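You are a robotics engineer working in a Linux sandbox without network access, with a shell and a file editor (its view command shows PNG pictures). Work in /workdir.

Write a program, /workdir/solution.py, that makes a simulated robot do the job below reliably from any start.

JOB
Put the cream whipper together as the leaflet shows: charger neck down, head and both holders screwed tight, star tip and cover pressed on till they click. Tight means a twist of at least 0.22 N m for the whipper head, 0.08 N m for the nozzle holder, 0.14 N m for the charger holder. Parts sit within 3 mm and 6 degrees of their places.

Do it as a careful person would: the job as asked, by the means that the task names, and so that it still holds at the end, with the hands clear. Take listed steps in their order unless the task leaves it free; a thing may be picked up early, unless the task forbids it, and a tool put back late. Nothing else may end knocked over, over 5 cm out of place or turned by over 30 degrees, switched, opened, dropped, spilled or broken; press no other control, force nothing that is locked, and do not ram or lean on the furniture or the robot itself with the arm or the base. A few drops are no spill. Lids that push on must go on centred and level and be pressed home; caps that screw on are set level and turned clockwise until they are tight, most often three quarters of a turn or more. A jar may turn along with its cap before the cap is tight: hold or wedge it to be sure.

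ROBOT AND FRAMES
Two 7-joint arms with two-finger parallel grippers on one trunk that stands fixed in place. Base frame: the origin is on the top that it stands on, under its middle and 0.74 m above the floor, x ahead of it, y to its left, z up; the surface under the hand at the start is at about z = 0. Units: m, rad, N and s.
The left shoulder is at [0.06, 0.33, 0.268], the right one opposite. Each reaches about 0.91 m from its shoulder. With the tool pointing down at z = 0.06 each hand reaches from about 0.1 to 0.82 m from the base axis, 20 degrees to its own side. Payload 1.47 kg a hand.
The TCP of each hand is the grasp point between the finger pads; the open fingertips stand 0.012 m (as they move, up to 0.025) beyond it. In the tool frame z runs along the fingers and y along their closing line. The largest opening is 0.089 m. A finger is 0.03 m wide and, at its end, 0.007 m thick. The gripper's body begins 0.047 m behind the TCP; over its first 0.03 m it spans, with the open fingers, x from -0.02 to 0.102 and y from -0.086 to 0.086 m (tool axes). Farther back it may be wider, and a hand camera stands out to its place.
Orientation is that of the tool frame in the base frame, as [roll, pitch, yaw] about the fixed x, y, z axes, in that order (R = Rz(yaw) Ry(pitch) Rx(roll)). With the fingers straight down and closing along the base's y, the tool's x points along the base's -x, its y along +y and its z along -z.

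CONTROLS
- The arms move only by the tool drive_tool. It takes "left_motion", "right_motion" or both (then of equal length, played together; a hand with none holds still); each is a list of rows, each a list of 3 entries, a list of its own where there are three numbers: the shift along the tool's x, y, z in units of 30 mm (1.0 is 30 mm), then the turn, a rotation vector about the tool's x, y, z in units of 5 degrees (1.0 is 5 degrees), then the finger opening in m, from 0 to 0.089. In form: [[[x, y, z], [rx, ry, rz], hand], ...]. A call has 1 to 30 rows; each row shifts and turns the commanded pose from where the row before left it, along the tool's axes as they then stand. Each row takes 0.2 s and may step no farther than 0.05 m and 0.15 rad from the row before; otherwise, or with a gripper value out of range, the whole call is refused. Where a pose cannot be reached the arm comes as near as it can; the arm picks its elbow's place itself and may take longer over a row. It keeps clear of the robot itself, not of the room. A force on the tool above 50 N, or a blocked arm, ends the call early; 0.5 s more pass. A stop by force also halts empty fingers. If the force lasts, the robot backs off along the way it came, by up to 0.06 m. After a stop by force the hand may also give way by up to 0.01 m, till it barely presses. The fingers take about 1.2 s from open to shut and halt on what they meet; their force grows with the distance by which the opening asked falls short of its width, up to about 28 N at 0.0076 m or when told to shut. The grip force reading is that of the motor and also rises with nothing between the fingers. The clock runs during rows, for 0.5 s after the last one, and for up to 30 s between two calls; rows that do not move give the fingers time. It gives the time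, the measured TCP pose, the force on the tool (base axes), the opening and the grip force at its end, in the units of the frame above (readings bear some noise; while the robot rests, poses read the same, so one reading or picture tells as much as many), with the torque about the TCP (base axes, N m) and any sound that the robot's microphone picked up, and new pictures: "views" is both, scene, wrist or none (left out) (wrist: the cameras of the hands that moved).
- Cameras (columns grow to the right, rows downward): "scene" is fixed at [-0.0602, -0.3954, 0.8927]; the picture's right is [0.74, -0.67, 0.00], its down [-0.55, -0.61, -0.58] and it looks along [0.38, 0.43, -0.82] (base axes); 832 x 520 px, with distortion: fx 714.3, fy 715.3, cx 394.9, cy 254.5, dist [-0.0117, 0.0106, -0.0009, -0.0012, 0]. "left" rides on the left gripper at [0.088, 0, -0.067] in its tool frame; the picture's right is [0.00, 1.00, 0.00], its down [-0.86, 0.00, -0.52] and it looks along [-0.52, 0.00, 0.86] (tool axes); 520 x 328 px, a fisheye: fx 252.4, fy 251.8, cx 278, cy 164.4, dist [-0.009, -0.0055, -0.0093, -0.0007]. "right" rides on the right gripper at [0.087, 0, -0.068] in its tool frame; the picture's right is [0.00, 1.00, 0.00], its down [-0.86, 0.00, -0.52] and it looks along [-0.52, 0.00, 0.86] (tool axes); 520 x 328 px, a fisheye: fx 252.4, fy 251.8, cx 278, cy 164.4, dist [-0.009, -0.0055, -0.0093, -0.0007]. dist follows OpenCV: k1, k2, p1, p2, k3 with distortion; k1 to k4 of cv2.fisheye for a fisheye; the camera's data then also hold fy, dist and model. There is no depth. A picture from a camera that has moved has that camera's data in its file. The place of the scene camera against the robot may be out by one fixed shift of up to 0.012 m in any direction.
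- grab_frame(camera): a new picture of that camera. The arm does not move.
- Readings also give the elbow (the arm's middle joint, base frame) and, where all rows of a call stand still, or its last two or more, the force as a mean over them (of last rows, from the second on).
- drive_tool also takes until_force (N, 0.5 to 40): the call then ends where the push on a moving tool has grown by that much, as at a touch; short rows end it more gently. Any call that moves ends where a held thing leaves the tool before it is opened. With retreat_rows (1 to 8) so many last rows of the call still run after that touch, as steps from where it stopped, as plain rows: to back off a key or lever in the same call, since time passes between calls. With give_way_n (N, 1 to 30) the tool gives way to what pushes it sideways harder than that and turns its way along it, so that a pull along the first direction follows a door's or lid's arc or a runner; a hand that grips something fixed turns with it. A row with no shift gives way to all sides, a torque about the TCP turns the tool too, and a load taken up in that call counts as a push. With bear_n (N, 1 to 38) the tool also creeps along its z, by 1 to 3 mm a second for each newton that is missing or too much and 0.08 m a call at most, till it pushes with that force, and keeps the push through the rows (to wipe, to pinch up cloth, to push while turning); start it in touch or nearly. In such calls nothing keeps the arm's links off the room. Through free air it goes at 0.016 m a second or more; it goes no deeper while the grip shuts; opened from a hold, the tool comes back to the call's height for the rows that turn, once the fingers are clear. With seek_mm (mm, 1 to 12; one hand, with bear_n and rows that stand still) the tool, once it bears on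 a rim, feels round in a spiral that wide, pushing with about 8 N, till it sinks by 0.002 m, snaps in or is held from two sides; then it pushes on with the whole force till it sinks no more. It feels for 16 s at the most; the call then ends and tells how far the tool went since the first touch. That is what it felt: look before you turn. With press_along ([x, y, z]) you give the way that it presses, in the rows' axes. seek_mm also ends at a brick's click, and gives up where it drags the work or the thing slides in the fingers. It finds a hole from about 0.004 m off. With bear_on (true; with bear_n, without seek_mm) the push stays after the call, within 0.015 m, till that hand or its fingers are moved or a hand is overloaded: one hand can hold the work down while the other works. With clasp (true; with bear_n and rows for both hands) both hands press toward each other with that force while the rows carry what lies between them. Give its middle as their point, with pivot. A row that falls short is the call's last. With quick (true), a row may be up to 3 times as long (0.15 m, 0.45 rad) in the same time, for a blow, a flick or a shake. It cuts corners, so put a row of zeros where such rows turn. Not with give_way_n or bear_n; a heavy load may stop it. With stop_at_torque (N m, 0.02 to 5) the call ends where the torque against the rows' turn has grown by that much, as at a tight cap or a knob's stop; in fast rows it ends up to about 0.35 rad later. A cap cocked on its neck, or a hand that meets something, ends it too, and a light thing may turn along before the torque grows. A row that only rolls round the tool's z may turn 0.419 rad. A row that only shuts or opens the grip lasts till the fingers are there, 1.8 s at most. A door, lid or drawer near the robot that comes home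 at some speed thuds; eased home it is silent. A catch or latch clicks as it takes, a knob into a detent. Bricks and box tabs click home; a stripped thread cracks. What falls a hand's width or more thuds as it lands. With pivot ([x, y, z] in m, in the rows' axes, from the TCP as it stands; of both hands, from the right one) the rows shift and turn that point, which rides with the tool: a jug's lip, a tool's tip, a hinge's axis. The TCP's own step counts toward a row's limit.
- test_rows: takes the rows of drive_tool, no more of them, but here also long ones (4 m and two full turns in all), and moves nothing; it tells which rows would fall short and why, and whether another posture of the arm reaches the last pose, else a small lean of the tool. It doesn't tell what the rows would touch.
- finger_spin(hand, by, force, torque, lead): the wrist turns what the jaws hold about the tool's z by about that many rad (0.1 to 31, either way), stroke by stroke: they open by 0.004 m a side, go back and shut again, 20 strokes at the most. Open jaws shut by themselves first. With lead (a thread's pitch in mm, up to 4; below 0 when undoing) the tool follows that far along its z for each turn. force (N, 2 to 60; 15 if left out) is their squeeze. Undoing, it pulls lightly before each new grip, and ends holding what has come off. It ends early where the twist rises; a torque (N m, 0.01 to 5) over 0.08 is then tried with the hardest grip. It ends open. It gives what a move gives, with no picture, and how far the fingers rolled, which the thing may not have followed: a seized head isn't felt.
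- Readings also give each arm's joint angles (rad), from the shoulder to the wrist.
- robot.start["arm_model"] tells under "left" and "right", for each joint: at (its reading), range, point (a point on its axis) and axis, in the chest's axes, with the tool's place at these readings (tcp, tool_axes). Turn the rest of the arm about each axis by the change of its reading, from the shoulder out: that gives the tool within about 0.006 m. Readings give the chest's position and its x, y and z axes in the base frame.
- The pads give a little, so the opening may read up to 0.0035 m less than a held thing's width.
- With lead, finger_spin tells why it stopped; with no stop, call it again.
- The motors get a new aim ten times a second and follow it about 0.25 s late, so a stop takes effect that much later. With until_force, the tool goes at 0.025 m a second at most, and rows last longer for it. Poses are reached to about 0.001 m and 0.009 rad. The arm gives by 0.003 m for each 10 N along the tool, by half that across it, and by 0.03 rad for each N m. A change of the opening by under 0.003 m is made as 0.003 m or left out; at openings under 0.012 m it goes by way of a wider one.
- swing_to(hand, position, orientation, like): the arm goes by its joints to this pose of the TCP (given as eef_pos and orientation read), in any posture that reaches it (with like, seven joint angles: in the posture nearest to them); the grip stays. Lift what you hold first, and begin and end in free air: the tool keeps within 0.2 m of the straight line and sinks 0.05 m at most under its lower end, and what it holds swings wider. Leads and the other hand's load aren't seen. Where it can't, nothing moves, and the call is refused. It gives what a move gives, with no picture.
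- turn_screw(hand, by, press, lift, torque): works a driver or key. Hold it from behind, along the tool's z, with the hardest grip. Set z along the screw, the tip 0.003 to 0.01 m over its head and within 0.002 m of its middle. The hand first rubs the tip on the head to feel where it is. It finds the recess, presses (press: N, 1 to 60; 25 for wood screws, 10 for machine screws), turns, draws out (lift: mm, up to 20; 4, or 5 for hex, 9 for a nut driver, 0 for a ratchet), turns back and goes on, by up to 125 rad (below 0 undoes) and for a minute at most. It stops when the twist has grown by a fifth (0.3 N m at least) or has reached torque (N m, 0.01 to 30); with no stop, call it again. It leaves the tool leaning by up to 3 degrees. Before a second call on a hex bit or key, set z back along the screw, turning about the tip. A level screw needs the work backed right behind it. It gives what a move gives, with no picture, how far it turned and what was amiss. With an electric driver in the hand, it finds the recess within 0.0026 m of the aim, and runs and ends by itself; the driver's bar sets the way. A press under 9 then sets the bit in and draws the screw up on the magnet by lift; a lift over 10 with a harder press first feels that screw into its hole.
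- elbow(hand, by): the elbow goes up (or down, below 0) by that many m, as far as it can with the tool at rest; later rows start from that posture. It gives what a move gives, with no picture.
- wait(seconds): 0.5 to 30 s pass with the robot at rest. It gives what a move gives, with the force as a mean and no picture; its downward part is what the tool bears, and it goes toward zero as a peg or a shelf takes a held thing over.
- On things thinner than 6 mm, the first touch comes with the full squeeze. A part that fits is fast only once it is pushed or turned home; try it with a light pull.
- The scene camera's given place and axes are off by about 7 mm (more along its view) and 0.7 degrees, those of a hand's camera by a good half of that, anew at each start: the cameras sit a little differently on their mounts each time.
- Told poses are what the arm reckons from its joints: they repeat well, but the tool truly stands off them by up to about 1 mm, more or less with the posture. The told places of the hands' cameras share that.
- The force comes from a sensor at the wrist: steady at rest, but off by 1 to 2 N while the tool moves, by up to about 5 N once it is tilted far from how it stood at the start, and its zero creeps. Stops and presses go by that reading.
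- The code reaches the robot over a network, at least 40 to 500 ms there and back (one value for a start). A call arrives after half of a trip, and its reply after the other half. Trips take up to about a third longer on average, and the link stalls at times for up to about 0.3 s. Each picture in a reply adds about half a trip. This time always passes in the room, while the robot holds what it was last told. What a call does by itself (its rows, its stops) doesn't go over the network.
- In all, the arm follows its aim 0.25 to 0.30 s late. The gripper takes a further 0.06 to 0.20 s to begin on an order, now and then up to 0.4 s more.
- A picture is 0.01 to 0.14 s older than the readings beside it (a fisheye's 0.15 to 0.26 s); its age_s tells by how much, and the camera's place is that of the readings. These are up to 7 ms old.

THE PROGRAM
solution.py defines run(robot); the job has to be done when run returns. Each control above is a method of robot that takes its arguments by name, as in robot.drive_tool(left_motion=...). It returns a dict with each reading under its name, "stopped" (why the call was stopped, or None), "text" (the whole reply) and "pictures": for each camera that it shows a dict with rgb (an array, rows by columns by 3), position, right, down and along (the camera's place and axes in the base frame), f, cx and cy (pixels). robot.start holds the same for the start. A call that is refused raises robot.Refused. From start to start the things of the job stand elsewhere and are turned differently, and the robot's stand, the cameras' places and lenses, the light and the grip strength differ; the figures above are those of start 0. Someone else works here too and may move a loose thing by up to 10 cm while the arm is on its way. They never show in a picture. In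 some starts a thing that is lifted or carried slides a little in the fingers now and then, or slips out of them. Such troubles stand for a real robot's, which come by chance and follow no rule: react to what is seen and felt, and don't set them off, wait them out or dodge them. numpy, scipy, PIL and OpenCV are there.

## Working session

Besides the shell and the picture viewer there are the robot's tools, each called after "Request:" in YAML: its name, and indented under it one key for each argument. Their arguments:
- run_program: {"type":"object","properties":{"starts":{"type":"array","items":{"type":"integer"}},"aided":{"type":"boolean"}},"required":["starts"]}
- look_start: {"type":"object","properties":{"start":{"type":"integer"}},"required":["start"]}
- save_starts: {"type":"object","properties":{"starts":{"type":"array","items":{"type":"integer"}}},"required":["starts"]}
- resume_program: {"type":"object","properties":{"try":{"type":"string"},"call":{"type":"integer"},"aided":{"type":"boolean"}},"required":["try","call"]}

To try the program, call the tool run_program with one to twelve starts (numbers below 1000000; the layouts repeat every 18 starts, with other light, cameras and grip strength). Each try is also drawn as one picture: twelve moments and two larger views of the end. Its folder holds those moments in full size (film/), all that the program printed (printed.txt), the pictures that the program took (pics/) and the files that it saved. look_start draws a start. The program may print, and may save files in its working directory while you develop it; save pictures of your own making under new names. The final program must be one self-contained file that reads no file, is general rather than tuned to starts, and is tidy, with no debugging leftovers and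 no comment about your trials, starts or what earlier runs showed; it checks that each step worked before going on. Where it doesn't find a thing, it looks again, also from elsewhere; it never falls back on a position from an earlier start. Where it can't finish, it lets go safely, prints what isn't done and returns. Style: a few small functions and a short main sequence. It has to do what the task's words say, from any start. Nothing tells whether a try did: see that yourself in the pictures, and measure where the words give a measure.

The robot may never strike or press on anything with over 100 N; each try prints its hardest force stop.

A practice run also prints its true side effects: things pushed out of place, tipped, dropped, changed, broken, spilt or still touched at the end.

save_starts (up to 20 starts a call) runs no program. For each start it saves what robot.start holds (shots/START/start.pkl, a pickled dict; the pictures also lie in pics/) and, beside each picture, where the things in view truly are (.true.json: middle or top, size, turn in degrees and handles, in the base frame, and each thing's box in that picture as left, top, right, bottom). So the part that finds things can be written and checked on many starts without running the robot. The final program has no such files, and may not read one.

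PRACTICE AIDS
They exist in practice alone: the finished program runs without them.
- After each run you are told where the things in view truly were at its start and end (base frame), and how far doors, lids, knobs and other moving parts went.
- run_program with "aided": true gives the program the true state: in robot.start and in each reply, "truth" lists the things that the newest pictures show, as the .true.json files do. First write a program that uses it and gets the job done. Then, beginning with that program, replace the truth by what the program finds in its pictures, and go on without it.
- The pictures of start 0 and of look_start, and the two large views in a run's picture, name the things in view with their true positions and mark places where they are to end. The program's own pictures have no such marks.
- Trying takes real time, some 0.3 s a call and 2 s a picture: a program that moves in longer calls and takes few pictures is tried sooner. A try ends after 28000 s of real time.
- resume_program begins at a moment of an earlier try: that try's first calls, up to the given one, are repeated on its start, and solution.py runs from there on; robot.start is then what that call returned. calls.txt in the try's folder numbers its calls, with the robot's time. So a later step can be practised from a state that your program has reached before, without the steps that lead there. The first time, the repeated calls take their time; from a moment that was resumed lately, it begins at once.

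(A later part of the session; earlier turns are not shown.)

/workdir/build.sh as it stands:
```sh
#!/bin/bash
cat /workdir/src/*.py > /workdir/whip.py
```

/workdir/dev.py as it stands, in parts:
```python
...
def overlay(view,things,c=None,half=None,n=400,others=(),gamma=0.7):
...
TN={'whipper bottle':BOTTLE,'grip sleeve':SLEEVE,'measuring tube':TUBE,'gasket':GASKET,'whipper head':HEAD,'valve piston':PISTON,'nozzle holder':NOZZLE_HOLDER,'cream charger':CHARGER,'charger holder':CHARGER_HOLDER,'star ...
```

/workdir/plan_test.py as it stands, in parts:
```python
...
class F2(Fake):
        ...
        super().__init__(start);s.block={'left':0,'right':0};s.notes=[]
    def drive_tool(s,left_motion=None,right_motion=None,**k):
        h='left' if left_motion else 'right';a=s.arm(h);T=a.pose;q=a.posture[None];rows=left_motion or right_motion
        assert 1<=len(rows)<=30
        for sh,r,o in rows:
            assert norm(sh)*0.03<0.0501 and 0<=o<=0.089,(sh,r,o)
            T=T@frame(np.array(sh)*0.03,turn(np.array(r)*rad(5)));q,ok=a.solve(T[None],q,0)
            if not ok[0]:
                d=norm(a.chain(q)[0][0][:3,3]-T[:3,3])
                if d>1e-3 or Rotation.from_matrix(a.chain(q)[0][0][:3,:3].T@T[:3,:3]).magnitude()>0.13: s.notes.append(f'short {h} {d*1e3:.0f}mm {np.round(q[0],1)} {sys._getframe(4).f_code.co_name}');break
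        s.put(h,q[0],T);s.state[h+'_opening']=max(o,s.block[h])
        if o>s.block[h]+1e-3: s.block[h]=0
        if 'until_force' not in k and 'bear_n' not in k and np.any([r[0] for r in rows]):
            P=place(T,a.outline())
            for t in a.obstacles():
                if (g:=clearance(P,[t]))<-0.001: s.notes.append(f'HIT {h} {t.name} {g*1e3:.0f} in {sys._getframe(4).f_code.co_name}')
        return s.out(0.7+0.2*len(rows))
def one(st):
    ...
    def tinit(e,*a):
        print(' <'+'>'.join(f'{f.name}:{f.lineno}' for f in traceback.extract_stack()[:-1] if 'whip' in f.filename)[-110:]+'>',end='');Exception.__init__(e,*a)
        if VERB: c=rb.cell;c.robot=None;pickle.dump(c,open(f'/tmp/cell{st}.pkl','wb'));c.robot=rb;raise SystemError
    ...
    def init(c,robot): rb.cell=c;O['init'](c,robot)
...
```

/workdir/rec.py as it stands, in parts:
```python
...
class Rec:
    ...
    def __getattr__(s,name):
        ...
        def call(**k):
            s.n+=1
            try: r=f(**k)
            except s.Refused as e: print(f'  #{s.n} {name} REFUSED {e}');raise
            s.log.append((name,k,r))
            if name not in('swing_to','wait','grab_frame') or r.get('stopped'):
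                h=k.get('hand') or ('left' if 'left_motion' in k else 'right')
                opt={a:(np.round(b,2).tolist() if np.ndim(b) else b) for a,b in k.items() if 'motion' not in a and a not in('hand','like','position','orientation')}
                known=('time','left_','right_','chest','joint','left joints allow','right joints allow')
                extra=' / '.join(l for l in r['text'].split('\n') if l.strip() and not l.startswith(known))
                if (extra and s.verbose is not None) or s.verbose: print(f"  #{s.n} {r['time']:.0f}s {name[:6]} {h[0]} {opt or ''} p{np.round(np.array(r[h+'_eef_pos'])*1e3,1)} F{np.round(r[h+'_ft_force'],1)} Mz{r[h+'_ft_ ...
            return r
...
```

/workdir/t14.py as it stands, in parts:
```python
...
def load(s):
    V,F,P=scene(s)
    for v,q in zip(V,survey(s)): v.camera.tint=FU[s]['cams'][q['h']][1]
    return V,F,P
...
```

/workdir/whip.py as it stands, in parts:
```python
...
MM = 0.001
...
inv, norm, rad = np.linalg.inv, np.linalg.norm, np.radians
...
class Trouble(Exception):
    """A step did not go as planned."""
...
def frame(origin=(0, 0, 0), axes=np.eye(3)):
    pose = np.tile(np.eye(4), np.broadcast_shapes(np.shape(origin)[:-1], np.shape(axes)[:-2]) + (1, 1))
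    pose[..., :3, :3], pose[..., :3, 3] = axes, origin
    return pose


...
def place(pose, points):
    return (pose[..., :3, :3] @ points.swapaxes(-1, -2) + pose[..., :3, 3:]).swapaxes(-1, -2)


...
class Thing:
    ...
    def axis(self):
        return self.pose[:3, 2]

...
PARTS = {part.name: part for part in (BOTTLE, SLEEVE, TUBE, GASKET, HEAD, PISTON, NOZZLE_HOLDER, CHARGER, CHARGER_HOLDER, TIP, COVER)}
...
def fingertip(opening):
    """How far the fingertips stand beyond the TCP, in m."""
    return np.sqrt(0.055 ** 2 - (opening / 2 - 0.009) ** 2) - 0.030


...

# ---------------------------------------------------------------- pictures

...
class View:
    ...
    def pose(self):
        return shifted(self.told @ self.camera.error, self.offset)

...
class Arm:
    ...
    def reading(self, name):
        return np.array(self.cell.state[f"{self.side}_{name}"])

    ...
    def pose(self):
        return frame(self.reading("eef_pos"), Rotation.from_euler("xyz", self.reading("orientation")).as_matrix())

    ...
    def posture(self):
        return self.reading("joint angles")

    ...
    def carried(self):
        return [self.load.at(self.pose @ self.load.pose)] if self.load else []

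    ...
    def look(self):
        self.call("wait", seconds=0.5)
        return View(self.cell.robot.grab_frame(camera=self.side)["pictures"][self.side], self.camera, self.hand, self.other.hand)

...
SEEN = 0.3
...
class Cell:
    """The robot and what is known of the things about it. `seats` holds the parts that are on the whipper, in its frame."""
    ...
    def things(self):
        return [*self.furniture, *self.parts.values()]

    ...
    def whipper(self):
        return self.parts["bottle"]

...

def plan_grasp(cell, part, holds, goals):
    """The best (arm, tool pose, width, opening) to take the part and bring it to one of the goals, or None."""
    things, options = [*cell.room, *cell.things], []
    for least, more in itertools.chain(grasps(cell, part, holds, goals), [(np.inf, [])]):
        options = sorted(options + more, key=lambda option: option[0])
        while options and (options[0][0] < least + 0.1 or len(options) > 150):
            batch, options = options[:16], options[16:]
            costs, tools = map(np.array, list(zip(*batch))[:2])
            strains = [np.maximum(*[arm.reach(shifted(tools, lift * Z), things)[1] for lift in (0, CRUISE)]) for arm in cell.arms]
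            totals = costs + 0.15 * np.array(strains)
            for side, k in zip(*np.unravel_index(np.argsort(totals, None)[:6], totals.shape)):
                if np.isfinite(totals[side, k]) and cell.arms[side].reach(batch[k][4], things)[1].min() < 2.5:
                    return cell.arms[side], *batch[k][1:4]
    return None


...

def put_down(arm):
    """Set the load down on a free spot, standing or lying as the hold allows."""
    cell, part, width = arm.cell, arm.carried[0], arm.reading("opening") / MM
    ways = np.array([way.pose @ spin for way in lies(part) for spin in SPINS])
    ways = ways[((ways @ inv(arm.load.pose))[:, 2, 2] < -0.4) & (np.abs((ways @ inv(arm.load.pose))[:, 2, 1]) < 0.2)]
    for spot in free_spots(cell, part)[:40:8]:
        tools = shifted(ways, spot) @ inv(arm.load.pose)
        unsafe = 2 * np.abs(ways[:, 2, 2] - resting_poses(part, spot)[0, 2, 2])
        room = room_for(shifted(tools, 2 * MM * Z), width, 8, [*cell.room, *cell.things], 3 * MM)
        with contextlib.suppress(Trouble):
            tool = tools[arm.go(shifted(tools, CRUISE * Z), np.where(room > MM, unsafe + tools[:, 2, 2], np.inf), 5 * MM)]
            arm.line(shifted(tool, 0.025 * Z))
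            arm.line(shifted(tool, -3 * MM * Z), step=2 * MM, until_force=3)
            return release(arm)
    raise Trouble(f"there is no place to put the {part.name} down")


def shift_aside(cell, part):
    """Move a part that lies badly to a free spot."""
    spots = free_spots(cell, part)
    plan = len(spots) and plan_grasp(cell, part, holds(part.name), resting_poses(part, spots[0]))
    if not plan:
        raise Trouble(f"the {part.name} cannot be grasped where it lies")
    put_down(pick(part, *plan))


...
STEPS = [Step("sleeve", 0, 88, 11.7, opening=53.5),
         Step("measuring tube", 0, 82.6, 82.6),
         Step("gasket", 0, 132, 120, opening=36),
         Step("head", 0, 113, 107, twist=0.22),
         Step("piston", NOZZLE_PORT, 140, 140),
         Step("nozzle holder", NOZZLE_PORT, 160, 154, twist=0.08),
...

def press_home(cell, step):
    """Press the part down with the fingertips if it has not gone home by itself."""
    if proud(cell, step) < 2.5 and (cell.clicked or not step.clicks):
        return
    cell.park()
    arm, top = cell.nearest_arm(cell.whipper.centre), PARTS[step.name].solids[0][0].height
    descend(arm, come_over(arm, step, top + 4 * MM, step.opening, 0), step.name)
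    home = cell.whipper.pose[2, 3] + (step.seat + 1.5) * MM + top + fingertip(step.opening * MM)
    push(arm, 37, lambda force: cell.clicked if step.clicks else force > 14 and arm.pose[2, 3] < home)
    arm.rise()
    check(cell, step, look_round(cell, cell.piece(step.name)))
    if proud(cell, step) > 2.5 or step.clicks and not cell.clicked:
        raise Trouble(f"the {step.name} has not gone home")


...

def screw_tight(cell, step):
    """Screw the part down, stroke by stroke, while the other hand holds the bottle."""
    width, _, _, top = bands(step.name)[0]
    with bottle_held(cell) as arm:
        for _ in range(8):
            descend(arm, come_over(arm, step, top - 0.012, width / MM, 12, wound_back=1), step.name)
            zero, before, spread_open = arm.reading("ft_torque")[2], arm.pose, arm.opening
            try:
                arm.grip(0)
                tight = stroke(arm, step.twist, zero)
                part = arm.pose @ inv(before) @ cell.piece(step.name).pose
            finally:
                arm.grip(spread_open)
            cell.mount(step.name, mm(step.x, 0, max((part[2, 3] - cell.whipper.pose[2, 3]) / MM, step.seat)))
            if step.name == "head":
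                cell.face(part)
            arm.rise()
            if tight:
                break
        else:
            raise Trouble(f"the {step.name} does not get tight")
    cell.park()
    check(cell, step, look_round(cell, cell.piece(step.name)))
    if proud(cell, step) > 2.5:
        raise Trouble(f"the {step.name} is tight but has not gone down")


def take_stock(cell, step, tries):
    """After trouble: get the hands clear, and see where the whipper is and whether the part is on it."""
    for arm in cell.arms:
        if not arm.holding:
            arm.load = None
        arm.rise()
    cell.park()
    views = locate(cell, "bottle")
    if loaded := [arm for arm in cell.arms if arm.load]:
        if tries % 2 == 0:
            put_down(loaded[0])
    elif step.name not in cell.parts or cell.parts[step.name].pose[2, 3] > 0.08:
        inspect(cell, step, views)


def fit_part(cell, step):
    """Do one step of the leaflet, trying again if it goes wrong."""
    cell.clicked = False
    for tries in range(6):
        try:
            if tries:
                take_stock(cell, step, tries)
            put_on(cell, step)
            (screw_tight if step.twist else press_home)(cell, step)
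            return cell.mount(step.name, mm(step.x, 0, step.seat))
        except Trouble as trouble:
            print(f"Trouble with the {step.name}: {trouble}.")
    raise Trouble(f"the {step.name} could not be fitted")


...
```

```bash
cd /workdir && cat data.py geo.py; cat solution.py; ls runs | tail -5; ls runs/038*; python3 -c "
import json;print(open('shots/1/pics/000_scene.true.json').read()[:2500])" 2>/dev/null || ls shots/1 shots/1/pics; nproc; free -m
```

```text
import pickle,json,glob,numpy as np
def survey(s): return pickle.load(open(glob.glob(f'/workdir/runs/00[67]_start{s}/data.pkl')[0],'rb'))
def truth(s):
    d={}
    for t in json.load(open(f'/workdir/shots/{s}/pics/000_scene.true.json'))['things']:
        n=t['name']
        if n=='drying board': n='left board' if t['size'][2]<0.03 else 'right board'
        d[n]=t
    return d
import numpy as np, cv2, pickle
def camT(p):
    T=np.eye(4);T[:3,:3]=np.array([p['right'],p['down'],p['along']]).T;T[:3,3]=p['position'];return T
def proj_cam(p,X):
    r=np.hypot(X[...,0],X[...,1]);th=np.arctan2(r,X[...,2]);k=p['dist'];t2=th*th
    d=th*(1+t2*(k[0]+t2*(k[1]+t2*(k[2]+t2*k[3]))))/np.maximum(r,1e-12)
    return np.stack([p['f']*X[...,0]*d+p['cx'],p['fy']*X[...,1]*d+p['cy']],-1)
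def proj(p,X,C=None):
    C=camT(p) if C is None else C
    return proj_cam(p,(np.asarray(X)-C[:3,3])@C[:3,:3])
def rect(p,c,half,n=400,up=(0,0,1),C=None):
    C=camT(p) if C is None else C
    z=np.array(c)-C[:3,3];z/=np.linalg.norm(z);y=-np.array(up,float);y-=z*(y@z);y/=np.linalg.norm(y);x=np.cross(y,z)
    g=np.linspace(-half,half,n);X=np.array(c)+g[None,:,None]*x+g[:,None,None]*y
    uv=proj(p,X,C).astype(np.float32)
    return cv2.remap(p['rgb'],uv[...,0],uv[...,1],cv2.INTER_CUBIC)
def sheet(ims,cols,fn,gain=1.0):
    h,w=ims[0].shape[:2];rows=(len(ims)+cols-1)//cols
    W=np.zeros((rows*h,cols*w,3),np.uint8)
    for i,m in enumerate(ims): W[i//cols*h:i//cols*h+h,i%cols*w:i%cols*w+w]=m
    cv2.imwrite(fn,np.clip(W[...,::-1]*float(gain),0,255).astype(np.uint8))
import sys; sys.path.insert(0,'/workdir')
from ex2 import *
def run(robot):
    sys.stdout=open('log.txt','w',buffering=1);c=XCell(Rec(robot));c.robot.verbose=False;seed(c,which_start());L,R=c.arms
    try:
        L.park();R.park()
        for a,sg in((R,-1),(L,1)):
            G=np.array([frame((x,sg*y,z),turn(-sg*rad(az)*Z)@turn(-rad(t)*Y)@DOWN) for t in (80,70,60) for x in(0.42,0.36) for y in(0.2,0.1) for z in(0.33,0.38) for az in(20,35)])
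            k=a.go(G,np.arange(len(G))*0.02);c.shot(a);print(k,a.pose[:3,3],a.pose[:3,2]);a.park()
        c.save();geo.sheet([p['pic']['rgb'] for p in c.P],2,'wall.png',1.4)
    except Exception: traceback.print_exc(file=sys.stdout)
037_start1
038_start1
038_start12
038_start3
038_start9
runs/038_start1:
calls.txt
data.pkl
film
film.png
log.txt
pics
printed.txt
solution.py
wall.png

runs/038_start12:
calls.txt
data.pkl
film
film.png
log.txt
pics
printed.txt
solution.py
wall.png

runs/038_start3:
calls.txt
data.pkl
film
film.png
log.txt
pics
printed.txt
solution.py
wall.png

runs/038_start9:
calls.txt
data.pkl
film
film.png
log.txt
pics
printed.txt
solution.py
wall.png
{"time_s": 0.0, "things": [{"name": "whipper bottle", "centre": [0.321, 0.056, 0.059], "size": [0.058, 0.058, 0.118], "yaw": -78.0, "tilt": 0, "foot_top_z": [0.0, 0.118], "box": [329, 212, 361, 260]}, {"name": "grip sleeve", "centre": [0.474, 0.204, 0.032], "size": [0.059, 0.059, 0.045], "yaw": -178.0, "tilt": 0, "foot_top_z": [0.009, 0.054], "box": [233, 174, 267, 211]}, {"name": "measuring tube", "centre": [0.224, 0.198, 0.034], "size": [0.042, 0.042, 0.049], "yaw": 117.0, "tilt": 0, "foot_top_z": [0.009, 0.058], "box": [274, 295, 297, 320]}, {"name": "gasket", "centre": [0.42, 0.294, 0.022], "size": [0.043, 0.043, 0.005], "yaw": 85.0, "tilt": 0, "foot_top_z": [0.019, 0.024], "box": [204, 221, 225, 243]}, {"name": "valve piston", "centre": [0.235, -0.183, 0.028], "size": [0.01, 0.01, 0.038], "yaw": -86.0, "tilt": 0, "foot_top_z": [0.009, 0.047], "box": [474, 239, 482, 250]}, {"name": "cream charger", "centre": [0.234, -0.277, 0.033], "size": [0.018, 0.018, 0.065], "yaw": 122.0, "tilt": 0, "foot_top_z": [0.0, 0.065], "box": [518, 221, 531, 238]}, {"name": "whipper head", "centre": [0.376, 0.217, 0.038], "size":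 [0.058, 0.079, 0.057], "yaw": 98.0, "tilt": 0, "foot_top_z": [0.009, 0.066], "box": [237, 219, 272, 259]}, {"name": "nozzle holder", "centre": [0.474, -0.107, 0.021], "size": [0.023, 0.023, 0.038], "yaw": 138.0, "tilt": 90, "foot_top_z": [0.009, 0.032], "box": [394, 140, 411, 161]}, {"name": "charger holder", "centre": [0.301, -0.212, 0.024], "size": [0.03, 0.03, 0.07], "yaw": -171.0, "tilt": 90, "foot_top_z": [0.009, 0.039], "box": [465, 192, 494, 230]}, {"name": "star tip", "centre": [0.403, -0.074, 0.017], "size": [0.02, 0.019, 0.036], "yaw": -108.0, "tilt": 99, "foot_top_z": [0.005, 0.029], "box": [391, 177, 402, 196]}, {"name": "tip cover", "centre": [0.465, -0.249, 0.019], "size": [0.02, 0.02, 0.029], "yaw": -97.0, "tilt": 90, "foot_top_z": [0.009, 0.029], "box": [460, 130, 476, 143]}, {"name": "drying board", "centre": [0.347, -0.159, 0.019], "size": [0.2, 0.27, 0.037], "yaw": -89.0, "tilt": 0, "foot_top_z": [0.0, 0.037], "box": [377, 132, 517, 278]}, {"name": "leaflet", "centre": [0.63, 0.03, 0.133], "size": [0.42, 0.193, 0.265], "yaw": -90.0, "tilt": 0, "foot_top_z": [0.0, 0.265], "box": [200, -21, 426, 177]}, {"name": "drying board", "centre": [0.361, 0.248, 0.012], "size": [0.2, 0.27, 0.023], "yaw": -95.0, "tilt": 0, "foot_top_z": [0.0, 0.023], "box": [193, 183, 309, 333]}]}
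2
               total        used        free      shared  buff/cache   available
Mem:            3984         227        3849          13          65        3757
Swap:              0           0           0
```

View /workdir/start0/pics/000_scene.png

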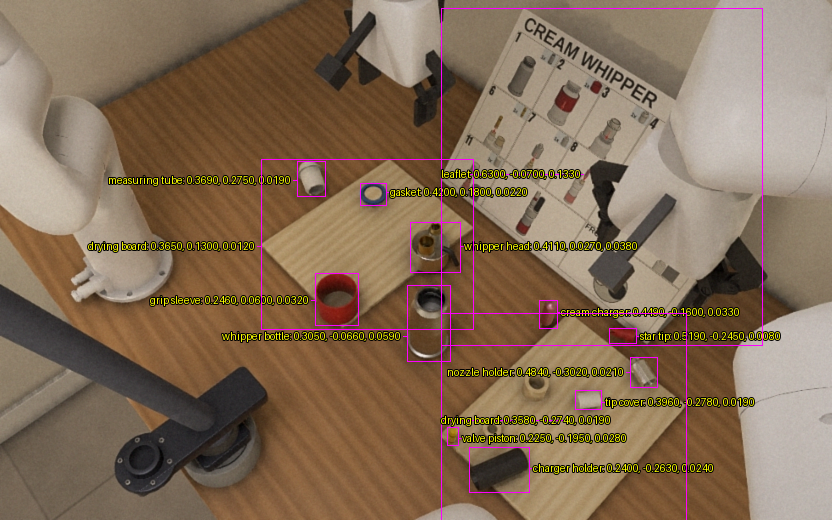

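```bash
cd /workdir && cat > devrun.py <<'EOF'
# development wrapper around whip.py: log, overlays, checkpoints
import os
for k in('OMP_NUM_THREADS','OPENBLAS_NUM_THREADS','MKL_NUM_THREADS'): os.environ[k]='1'
import sys,time,pickle,traceback,warnings
sys.path.insert(0,'/workdir')
import numpy as np,cv2
cv2.setNumThreads(1)
import whip as W
from whip import *
from dev import overlay,TN
import geo
np.set_printoptions(precision=1,suppress=True,linewidth=200)
NT={v.name:k for k,v in TN.items()}
S=dict(n=0,cell=None,pic=0,truth={},verbose=False,t=0)
def P(*a): print(*a,flush=True)
def caller(skip=('call','drive','line','grip','swing','go','rise','park','descend')):
    return next((f.name for f in traceback.extract_stack()[::-1] if 'whip.py' in f.filename and f.name not in skip and f.name[0]!='<'),'?')
class Rec:
    def __init__(s,robot): s.r=robot;s.start=robot.start;s.Refused=robot.Refused;s.full=open('calls_full.txt','w',buffering=1)
    def __getattr__(s,name):
        f=getattr(s.r,name)
        def call(**k):
            S['n']+=1
            try: r=f(**k)
            except s.Refused as e: P(f"  #{S['n']} {name} REFUSED {e}");raise
            S['t']=r.get('time',S['t'])
            for t in (r.get('truth') or []): S['truth'][t['name']]=t
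            if name=='grab_frame': return r
            h=k.get('hand') or ('left' if 'left_motion' in k else 'right')
            opt={a:(np.round(b,2).tolist() if np.ndim(b) else b) for a,b in k.items() if 'motion' not in a and a not in('hand','like','position','orientation')}
            known=('time','left_','right_','chest','joint','left joints allow','right joints allow','truth')
            extra=' / '.join(l for l in r['text'].split('\n') if l.strip() and not l.startswith(known))
            line=f"  #{S['n']} {r['time']:.0f}s {caller()} {name[:5]} {h[0]} {opt or ''} p{np.array(r[h+'_eef_pos'])*1e3} F{np.round(r[h+'_ft_force'],1)} Mz{r[h+'_ft_torque'][2]:.3f} o{r[h+'_opening']*1e3:.1f} g{r[h+'_gripper_force']:.0f} j7 {r[h+'_joint angles'][6]:.2f} {extra[:300]}"
            s.full.write(line+'\n')
            if extra and not('torque' in extra and caller()=='stroke'): P(line)
            return r
        return call
def err(part):
    t=S['truth'].get(NT.get('bottle' if part.name=='whipper' else part.name))
    if not t: return ''
    c=place(part.pose,(PARTS['bottle'] if part.name=='whipper' else part).middle[None])[0]
    return f" err{(c-t['centre'])*1e3} tilt{np.degrees(np.arccos(part.axis[2].clip(-1,1))):.0f}/{t['tilt']}"
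def sheet(tag,views,things,half=0.05,others=()):
    S['pic']+=1
    try:
        c=things[0].centre;ims=[overlay(v,things,c,half,300,others) for v in views[:4]]
        geo.sheet(ims,len(ims),f"o{S['n']:04d}_{tag.replace(' ','_')}.jpg")
    except Exception as e: P('sheet failed',e)
def wrap(name,after=None,before=None,owner=W):
    o=getattr(owner,name)
    def f(*a,**k):
        if before: before(*a,**k)
        t=time.process_time();r=o(*a,**k)
        if after: after(r,time.process_time()-t,*a,**k)
        return r
    setattr(owner,name,f)
def a_note(r,dt,cell,name,score,part,least=SEEN):
    if part is None: return P(f'   note {name} none')
    if caller(('note',))=='review' and name!=S.get('reviewing') and score>least and 'err' in err(part) and norm(place(part.pose,part.middle[None])[0]-S['truth'][NT[name]]['centre'])<0.003: return
    P(f"   note {name} {score:.2f}{'' if score>least else ' REJ'} at{part.centre*1e3}{err(part)}")
wrap('note',a_note)
def a_review(r,dt,cell,views,name):
    P(f"  #{S['n']} review {name} cpu{dt:.0f}")
    if name in cell.parts: sheet('rev_'+name,views,[cell.parts[name]],max(0.04,cell.parts[name].size*1.2),cell.things)
wrap('review',a_review,lambda cell,views,name:S.update(reviewing=name))
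wrap('survey',lambda r,dt,*a,**k:P(f"  #{S['n']} survey cpu{dt:.0f}"))
ofit=W.fit
def fit_(views,loose,*a,**k):
    who=sys._getframe(1).f_code.co_name
    if who not in('sight','line_up','inspect'): return ofit(views,loose,*a,**k)
    b=[t.pose for t in loose];r=ofit(views,loose,*a,**k);th=list(loose)
    if who=='inspect' and len(th)==1: return r
    txt=' | '.join(f"{t.name} {m:.2f} d{(t.pose[:3,3]-p[:3,3])*1e3}{err(t)}" for t,m,p in zip(th,r,b))
    if len(th)==2: rel=inv(th[1].pose)@th[0].pose;txt+=f" rel{rel[:3,3]*1e3} tilt{np.degrees(np.arccos(th[0].axis[2].clip(-1,1))):.1f}"
    P(f"  #{S['n']} {who} {txt}")
    sheet(who+'_'+th[0].name,views,th,max(0.04,th[0].size*1.2),S['cell'].furniture)
    return r
W.fit=fit_
def a_plan(r,dt,cell,part,holds,goals):
    if not r: return P(f'   plan {part.name} none cpu{dt:.0f}')
    h=inv(part.pose)@r[1]@frame(fingertip(r[2]*MM)*Z)
    P(f'   plan {part.name} {r[0].side} lean{np.degrees(np.arccos(-h[2,2].clip(-1,1))):.0f} z{h[2,3]*1e3:.0f} w{r[2]:.0f}+{r[3]-r[2]:.0f} cpu{dt:.0f}')
wrap('plan_grasp',a_plan)
wrap('pick',lambda r,dt,part,*a:P(f"  #{S['n']} picked {part.name} o{r.reading('opening')*1e3:.1f}"))
wrap('lower',lambda r,dt,arm,step:P(f"  #{S['n']} lower {r} z{(arm.carried[0].pose[2,3]-arm.cell.whipper.pose[2,3])*1e3:.1f} F{arm.reading('ft_force')}"))
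wrap('push',lambda r,dt,arm,most,e:P(f"  #{S['n']} push<{most} clicked {arm.cell.clicked} z{arm.pose[2,3]*1e3:.1f}"))
wrap('stroke',lambda r,dt,arm,*a:P(f"  #{S['n']} stroke {r} z{arm.pose[2,3]*1e3:.1f} o{arm.reading('opening')*1e3:.1f} j7 {arm.posture[6]:.2f} Mz{arm.reading('ft_torque')[2]-a[1]:.3f}"))
for n in('put_down','unpeg','shift_aside','take_stock','press_home','screw_tight'): wrap(n,None,lambda *a,n=n:P(f"  #{S['n']} > {n}"))
wrap('route',lambda r,dt,a,g,e:(dt>4 or not len(r)) and P(f'   route{e} {a.side} cpu{dt:.0f} n{len(r)} {caller(("route","go"))}'),owner=W.Arm)
def tinit(e,*a):
    P(f"  #{S['n']} TROUBLE {a[0][:150]} <"+'>'.join(f'{f.name}' for f in traceback.extract_stack()[:-1] if 'whip.py' in f.filename)[-80:]+'>');Exception.__init__(e,*a)
W.Trouble.__init__=tinit
def checkpoint(cell,name):
    rb=cell.robot;cell.robot=None;st=cell.state;cell.state={k:v for k,v in st.items() if k!='pictures'}
    pickle.dump((cell,S['n'],S['truth']),open(f"ck_{name.replace(' ','_')}.pkl",'wb'));cell.robot=rb;cell.state=st
def b_fit(cell,step):
    checkpoint(cell,step.name);P(f"=== {step.name} #{S['n']} t{S['t']:.0f} wall{time.time()-S['w0']:.0f}")
    if step.name==S.get('until'): raise SystemExit
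wrap('fit_part',None,b_fit)
def run(robot,resume=None,until=None):
    sys.stdout=open('log.txt','w',buffering=1);sys.stderr=sys.stdout;S['w0']=time.time();S['until']=until;rb=Rec(robot);init=W.Cell.__init__
    def cinit(c,r):
        if resume:
            old,S['n'],S['truth']=pickle.load(open(resume,'rb'));c.__dict__.update(old.__dict__);c.robot=r;c.state=robot.start
            for a in c.arms: a.cell=c
        else: init(c,r)
        S['cell']=c
    W.Cell.__init__=cinit
    if resume:
        W.get_bearings=lambda c:None;name=resume.split('ck_')[1][:-4].replace('_',' ');W.STEPS[:]=W.STEPS[[s.name for s in W.STEPS].index(name):]
    try: W.run(rb)
    except SystemExit: pass
    except Exception: traceback.print_exc(file=sys.stdout)
    P(f"END #{S['n']} t{S['t']:.0f} wall{time.time()-S['w0']:.0f} cpu{time.process_time():.0f}")
EOF
cat > solution.py <<'EOF'
import sys; sys.path.insert(0,'/workdir')
import devrun
def run(robot): devrun.run(robot,until='head')
EOF
./build.sh && python3 -c "import devrun"
```

```text
(no output)
```

Request:
run_program:
  starts: [1,2,3,9]
  aided: true

```text
start 1: the program ran to its end; ended at 371 s after 261 calls; force stops 0; side effects: none; picture: runs/039_start1/film.png
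truly, at the start (base frame, m): whipper bottle middle [0.321, 0.056, 0.059], turned -78.0 degrees; grip sleeve middle [0.474, 0.204, 0.032], turned -178.0 degrees; measuring tube middle [0.224, 0.198, 0.034], turned 117.0 degrees; gasket middle [0.42, 0.294, 0.022], turned 85.0 degrees; valve piston middle [0.235, -0.183, 0.028], turned -86.0 degrees; cream charger middle [0.234, -0.277, 0.033], turned 122.0 degrees; whipper head middle [0.376, 0.217, 0.038], turned 98.0 degrees; nozzle holder middle [0.474, -0.107, 0.021], turned 138.0 degrees; charger holder middle [0.301, -0.212, 0.024], turned -171.0 degrees; star tip middle [0.403, -0.074, 0.017], turned -108.0 degrees; tip cover middle [0.465, -0.249, 0.019], turned -97.0 degrees; drying board middle [0.347, -0.159, 0.019], turned -89.0 degrees; leaflet middle [0.63, 0.03, 0.133], turned -90.0 degrees; drying board middle [0.361, 0.248, 0.012], turned -95.0 degrees
truly, at the end (base frame, m): whipper bottle middle [0.321, 0.056, 0.059], turned -78.0 degrees; grip sleeve middle [0.322, 0.055, 0.034], turned 167.0 degrees; measuring tube middle [0.321, 0.056, 0.108], turned 102.0 degrees; gasket middle [0.322, 0.055, 0.123], turned 50.0 degrees; valve piston middle [0.235, -0.183, 0.028], turned -86.0 degrees; cream charger middle [0.234, -0.277, 0.033], turned 122.0 degrees; whipper head middle [0.376, 0.217, 0.038], turned 98.0 degrees; nozzle holder middle [0.474, -0.107, 0.021], turned 138.0 degrees; charger holder middle [0.301, -0.212, 0.024], turned -171.0 degrees; star tip middle [0.403, -0.074, 0.017], turned -108.0 degrees; tip cover middle [0.465, -0.249, 0.019], turned -97.0 degrees; drying board middle [0.361, 0.248, 0.012], turned -95.0 degrees; drying board middle [0.347, -0.159, 0.019], turned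 -89.0 degrees; leaflet middle [0.63, 0.03, 0.133], turned -90.0 degrees

start 2: the program ran to its end; ended at 753 s after 499 calls; force stops 0; side effects: none; picture: runs/039_start2/film.png
truly, at the start (base frame, m): whipper bottle middle [0.335, 0.017, 0.059], turned -76.0 degrees; grip sleeve middle [0.311, 0.251, 0.032], turned 163.0 degrees; measuring tube middle [0.184, 0.082, 0.019], turned 127.0 degrees; gasket middle [0.407, 0.236, 0.022], turned 96.0 degrees; valve piston middle [0.292, -0.27, 0.028], turned -35.0 degrees; cream charger middle [0.345, -0.213, 0.042], turned -139.0 degrees; whipper head middle [0.396, 0.129, 0.038], turned -128.0 degrees; nozzle holder middle [0.474, -0.146, 0.021], turned -140.0 degrees; charger holder middle [0.395, -0.283, 0.024], turned 131.0 degrees; star tip middle [0.428, -0.203, 0.017], turned 163.0 degrees; tip cover middle [0.294, -0.169, 0.019], turned 96.0 degrees; drying board middle [0.357, 0.181, 0.012], turned -84.0 degrees; leaflet middle [0.63, -0.02, 0.133], turned -90.0 degrees; drying board middle [0.355, -0.215, 0.019], turned -103.0 degrees
truly, at the end (base frame, m): whipper bottle middle [0.335, 0.017, 0.059], turned -76.0 degrees; grip sleeve middle [0.335, 0.017, 0.034], turned 174.0 degrees; measuring tube middle [0.336, 0.017, 0.108], turned 130.0 degrees; gasket middle [0.337, 0.016, 0.123], turned 126.0 degrees; valve piston middle [0.292, -0.27, 0.028], turned -35.0 degrees; cream charger middle [0.345, -0.213, 0.042], turned -139.0 degrees; whipper head middle [0.396, 0.129, 0.038], turned -128.0 degrees; nozzle holder middle [0.474, -0.146, 0.021], turned -140.0 degrees; charger holder middle [0.395, -0.283, 0.024], turned 131.0 degrees; star tip middle [0.428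, -0.203, 0.017], turned 163.0 degrees; tip cover middle [0.294, -0.169, 0.019], turned 96.0 degrees; drying board middle [0.355, -0.215, 0.019], turned -103.0 degrees; drying board middle [0.357, 0.18, 0.012], turned -84.0 degrees; leaflet middle [0.63, -0.02, 0.133], turned -90.0 degrees

start 3: the program ran to its end; ended at 427 s after 285 calls; force stops 0; side effects: none; picture: runs/039_start3/film.png
truly, at the start (base frame, m): whipper bottle middle [0.225, -0.106, 0.059], turned -76.0 degrees; grip sleeve middle [0.163, 0.103, 0.032], turned -2.0 degrees; measuring tube middle [0.237, 0.288, 0.019], turned -9.0 degrees; gasket middle [0.32, 0.18, 0.022], turned 90.0 degrees; valve piston middle [0.232, -0.356, 0.028], turned -177.0 degrees; cream charger middle [0.388, -0.264, 0.042], turned 178.0 degrees; whipper head middle [0.292, 0.023, 0.037], turned 8.0 degrees; nozzle holder middle [0.363, -0.359, 0.021], turned 122.0 degrees; charger holder middle [0.311, -0.316, 0.024], turned -122.0 degrees; star tip middle [0.258, -0.281, 0.017], turned 51.0 degrees; tip cover middle [0.361, -0.181, 0.019], turned 124.0 degrees; leaflet middle [0.529, -0.073, 0.133], turned -91.0 degrees; drying board middle [0.27, -0.27, 0.019], turned -92.0 degrees; drying board middle [0.265, 0.13, 0.012], turned -90.0 degrees
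truly, at the end (base frame, m): whipper bottle middle [0.225, -0.106, 0.059], turned -76.0 degrees; grip sleeve middle [0.225, -0.106, 0.034], turned 121.0 degrees; measuring tube middle [0.224, -0.106, 0.108], turned 71.0 degrees; gasket middle [0.225, -0.105, 0.123], turned 50.0 degrees; valve piston middle [0.232, -0.356, 0.028], turned -177.0 degrees; whipper head middle [0.292, 0.023, 0.037], turned 8.0 degrees; charger holder middle [0.311, -0.316, 0.024], turned -122.0 degrees; star tip middle [0.258, -0.281, 0.017], turned 51.0 degrees; tip cover middle [0.361, -0.181, 0.019], turned 124.0 degrees; drying board middle [0.27, -0.27, 0.019], turned -92.0 degrees; leaflet middle [0.529, -0.073, 0.133], turned -91.0 degrees; drying board middle [0.265, 0.13, 0.012], turned -90.0 degrees

start 9: the program ran to its end; ended at 402 s after 251 calls; force stops 0; side effects: none; picture: runs/039_start9/film.png
truly, at the start (base frame, m): whipper bottle middle [0.21, 0.058, 0.059], turned -86.0 degrees; grip sleeve middle [0.115, 0.195, 0.028], turned -114.0 degrees; measuring tube middle [0.281, 0.435, 0.019], turned -1.0 degrees; gasket middle [0.32, 0.33, 0.022], turned 90.0 degrees; valve piston middle [0.207, -0.226, 0.028], turned 20.0 degrees; cream charger middle [0.372, -0.038, 0.042], turned 76.0 degrees; whipper head middle [0.359, 0.221, 0.038], turned -70.0 degrees; nozzle holder middle [0.464, -0.162, 0.011], turned -165.0 degrees; charger holder middle [0.155, -0.124, 0.024], turned -154.0 degrees; star tip middle [0.203, -0.109, 0.017], turned -18.0 degrees; tip cover middle [0.128, -0.187, 0.019], turned -32.0 degrees; leaflet middle [0.53, 0.086, 0.133], turned -90.0 degrees; drying board middle [0.265, 0.28, 0.012], turned -90.0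 degrees; drying board middle [0.258, -0.126, 0.019], turned -87.0 degrees
truly, at the end (base frame, m): whipper bottle middle [0.21, 0.058, 0.059], turned -86.0 degrees; grip sleeve middle [0.064, 0.2, 0.023], turned -101.0 degrees; measuring tube middle [0.281, 0.435, 0.019], turned -1.0 degrees; gasket middle [0.32, 0.33, 0.022], turned 90.0 degrees; valve piston middle [0.207, -0.226, 0.028], turned 20.0 degrees; cream charger middle [0.372, -0.038, 0.042], turned 76.0 degrees; whipper head middle [0.359, 0.221, 0.038], turned -70.0 degrees; nozzle holder middle [0.464, -0.162, 0.011], turned -165.0 degrees; charger holder middle [0.155, -0.124, 0.024], turned -154.0 degrees; star tip middle [0.203, -0.109, 0.017], turned -18.0 degrees; tip cover middle [0.128, -0.187, 0.019], turned -32.0 degrees; drying board middle [0.265, 0.28, 0.012], turned -90.0 degrees
```

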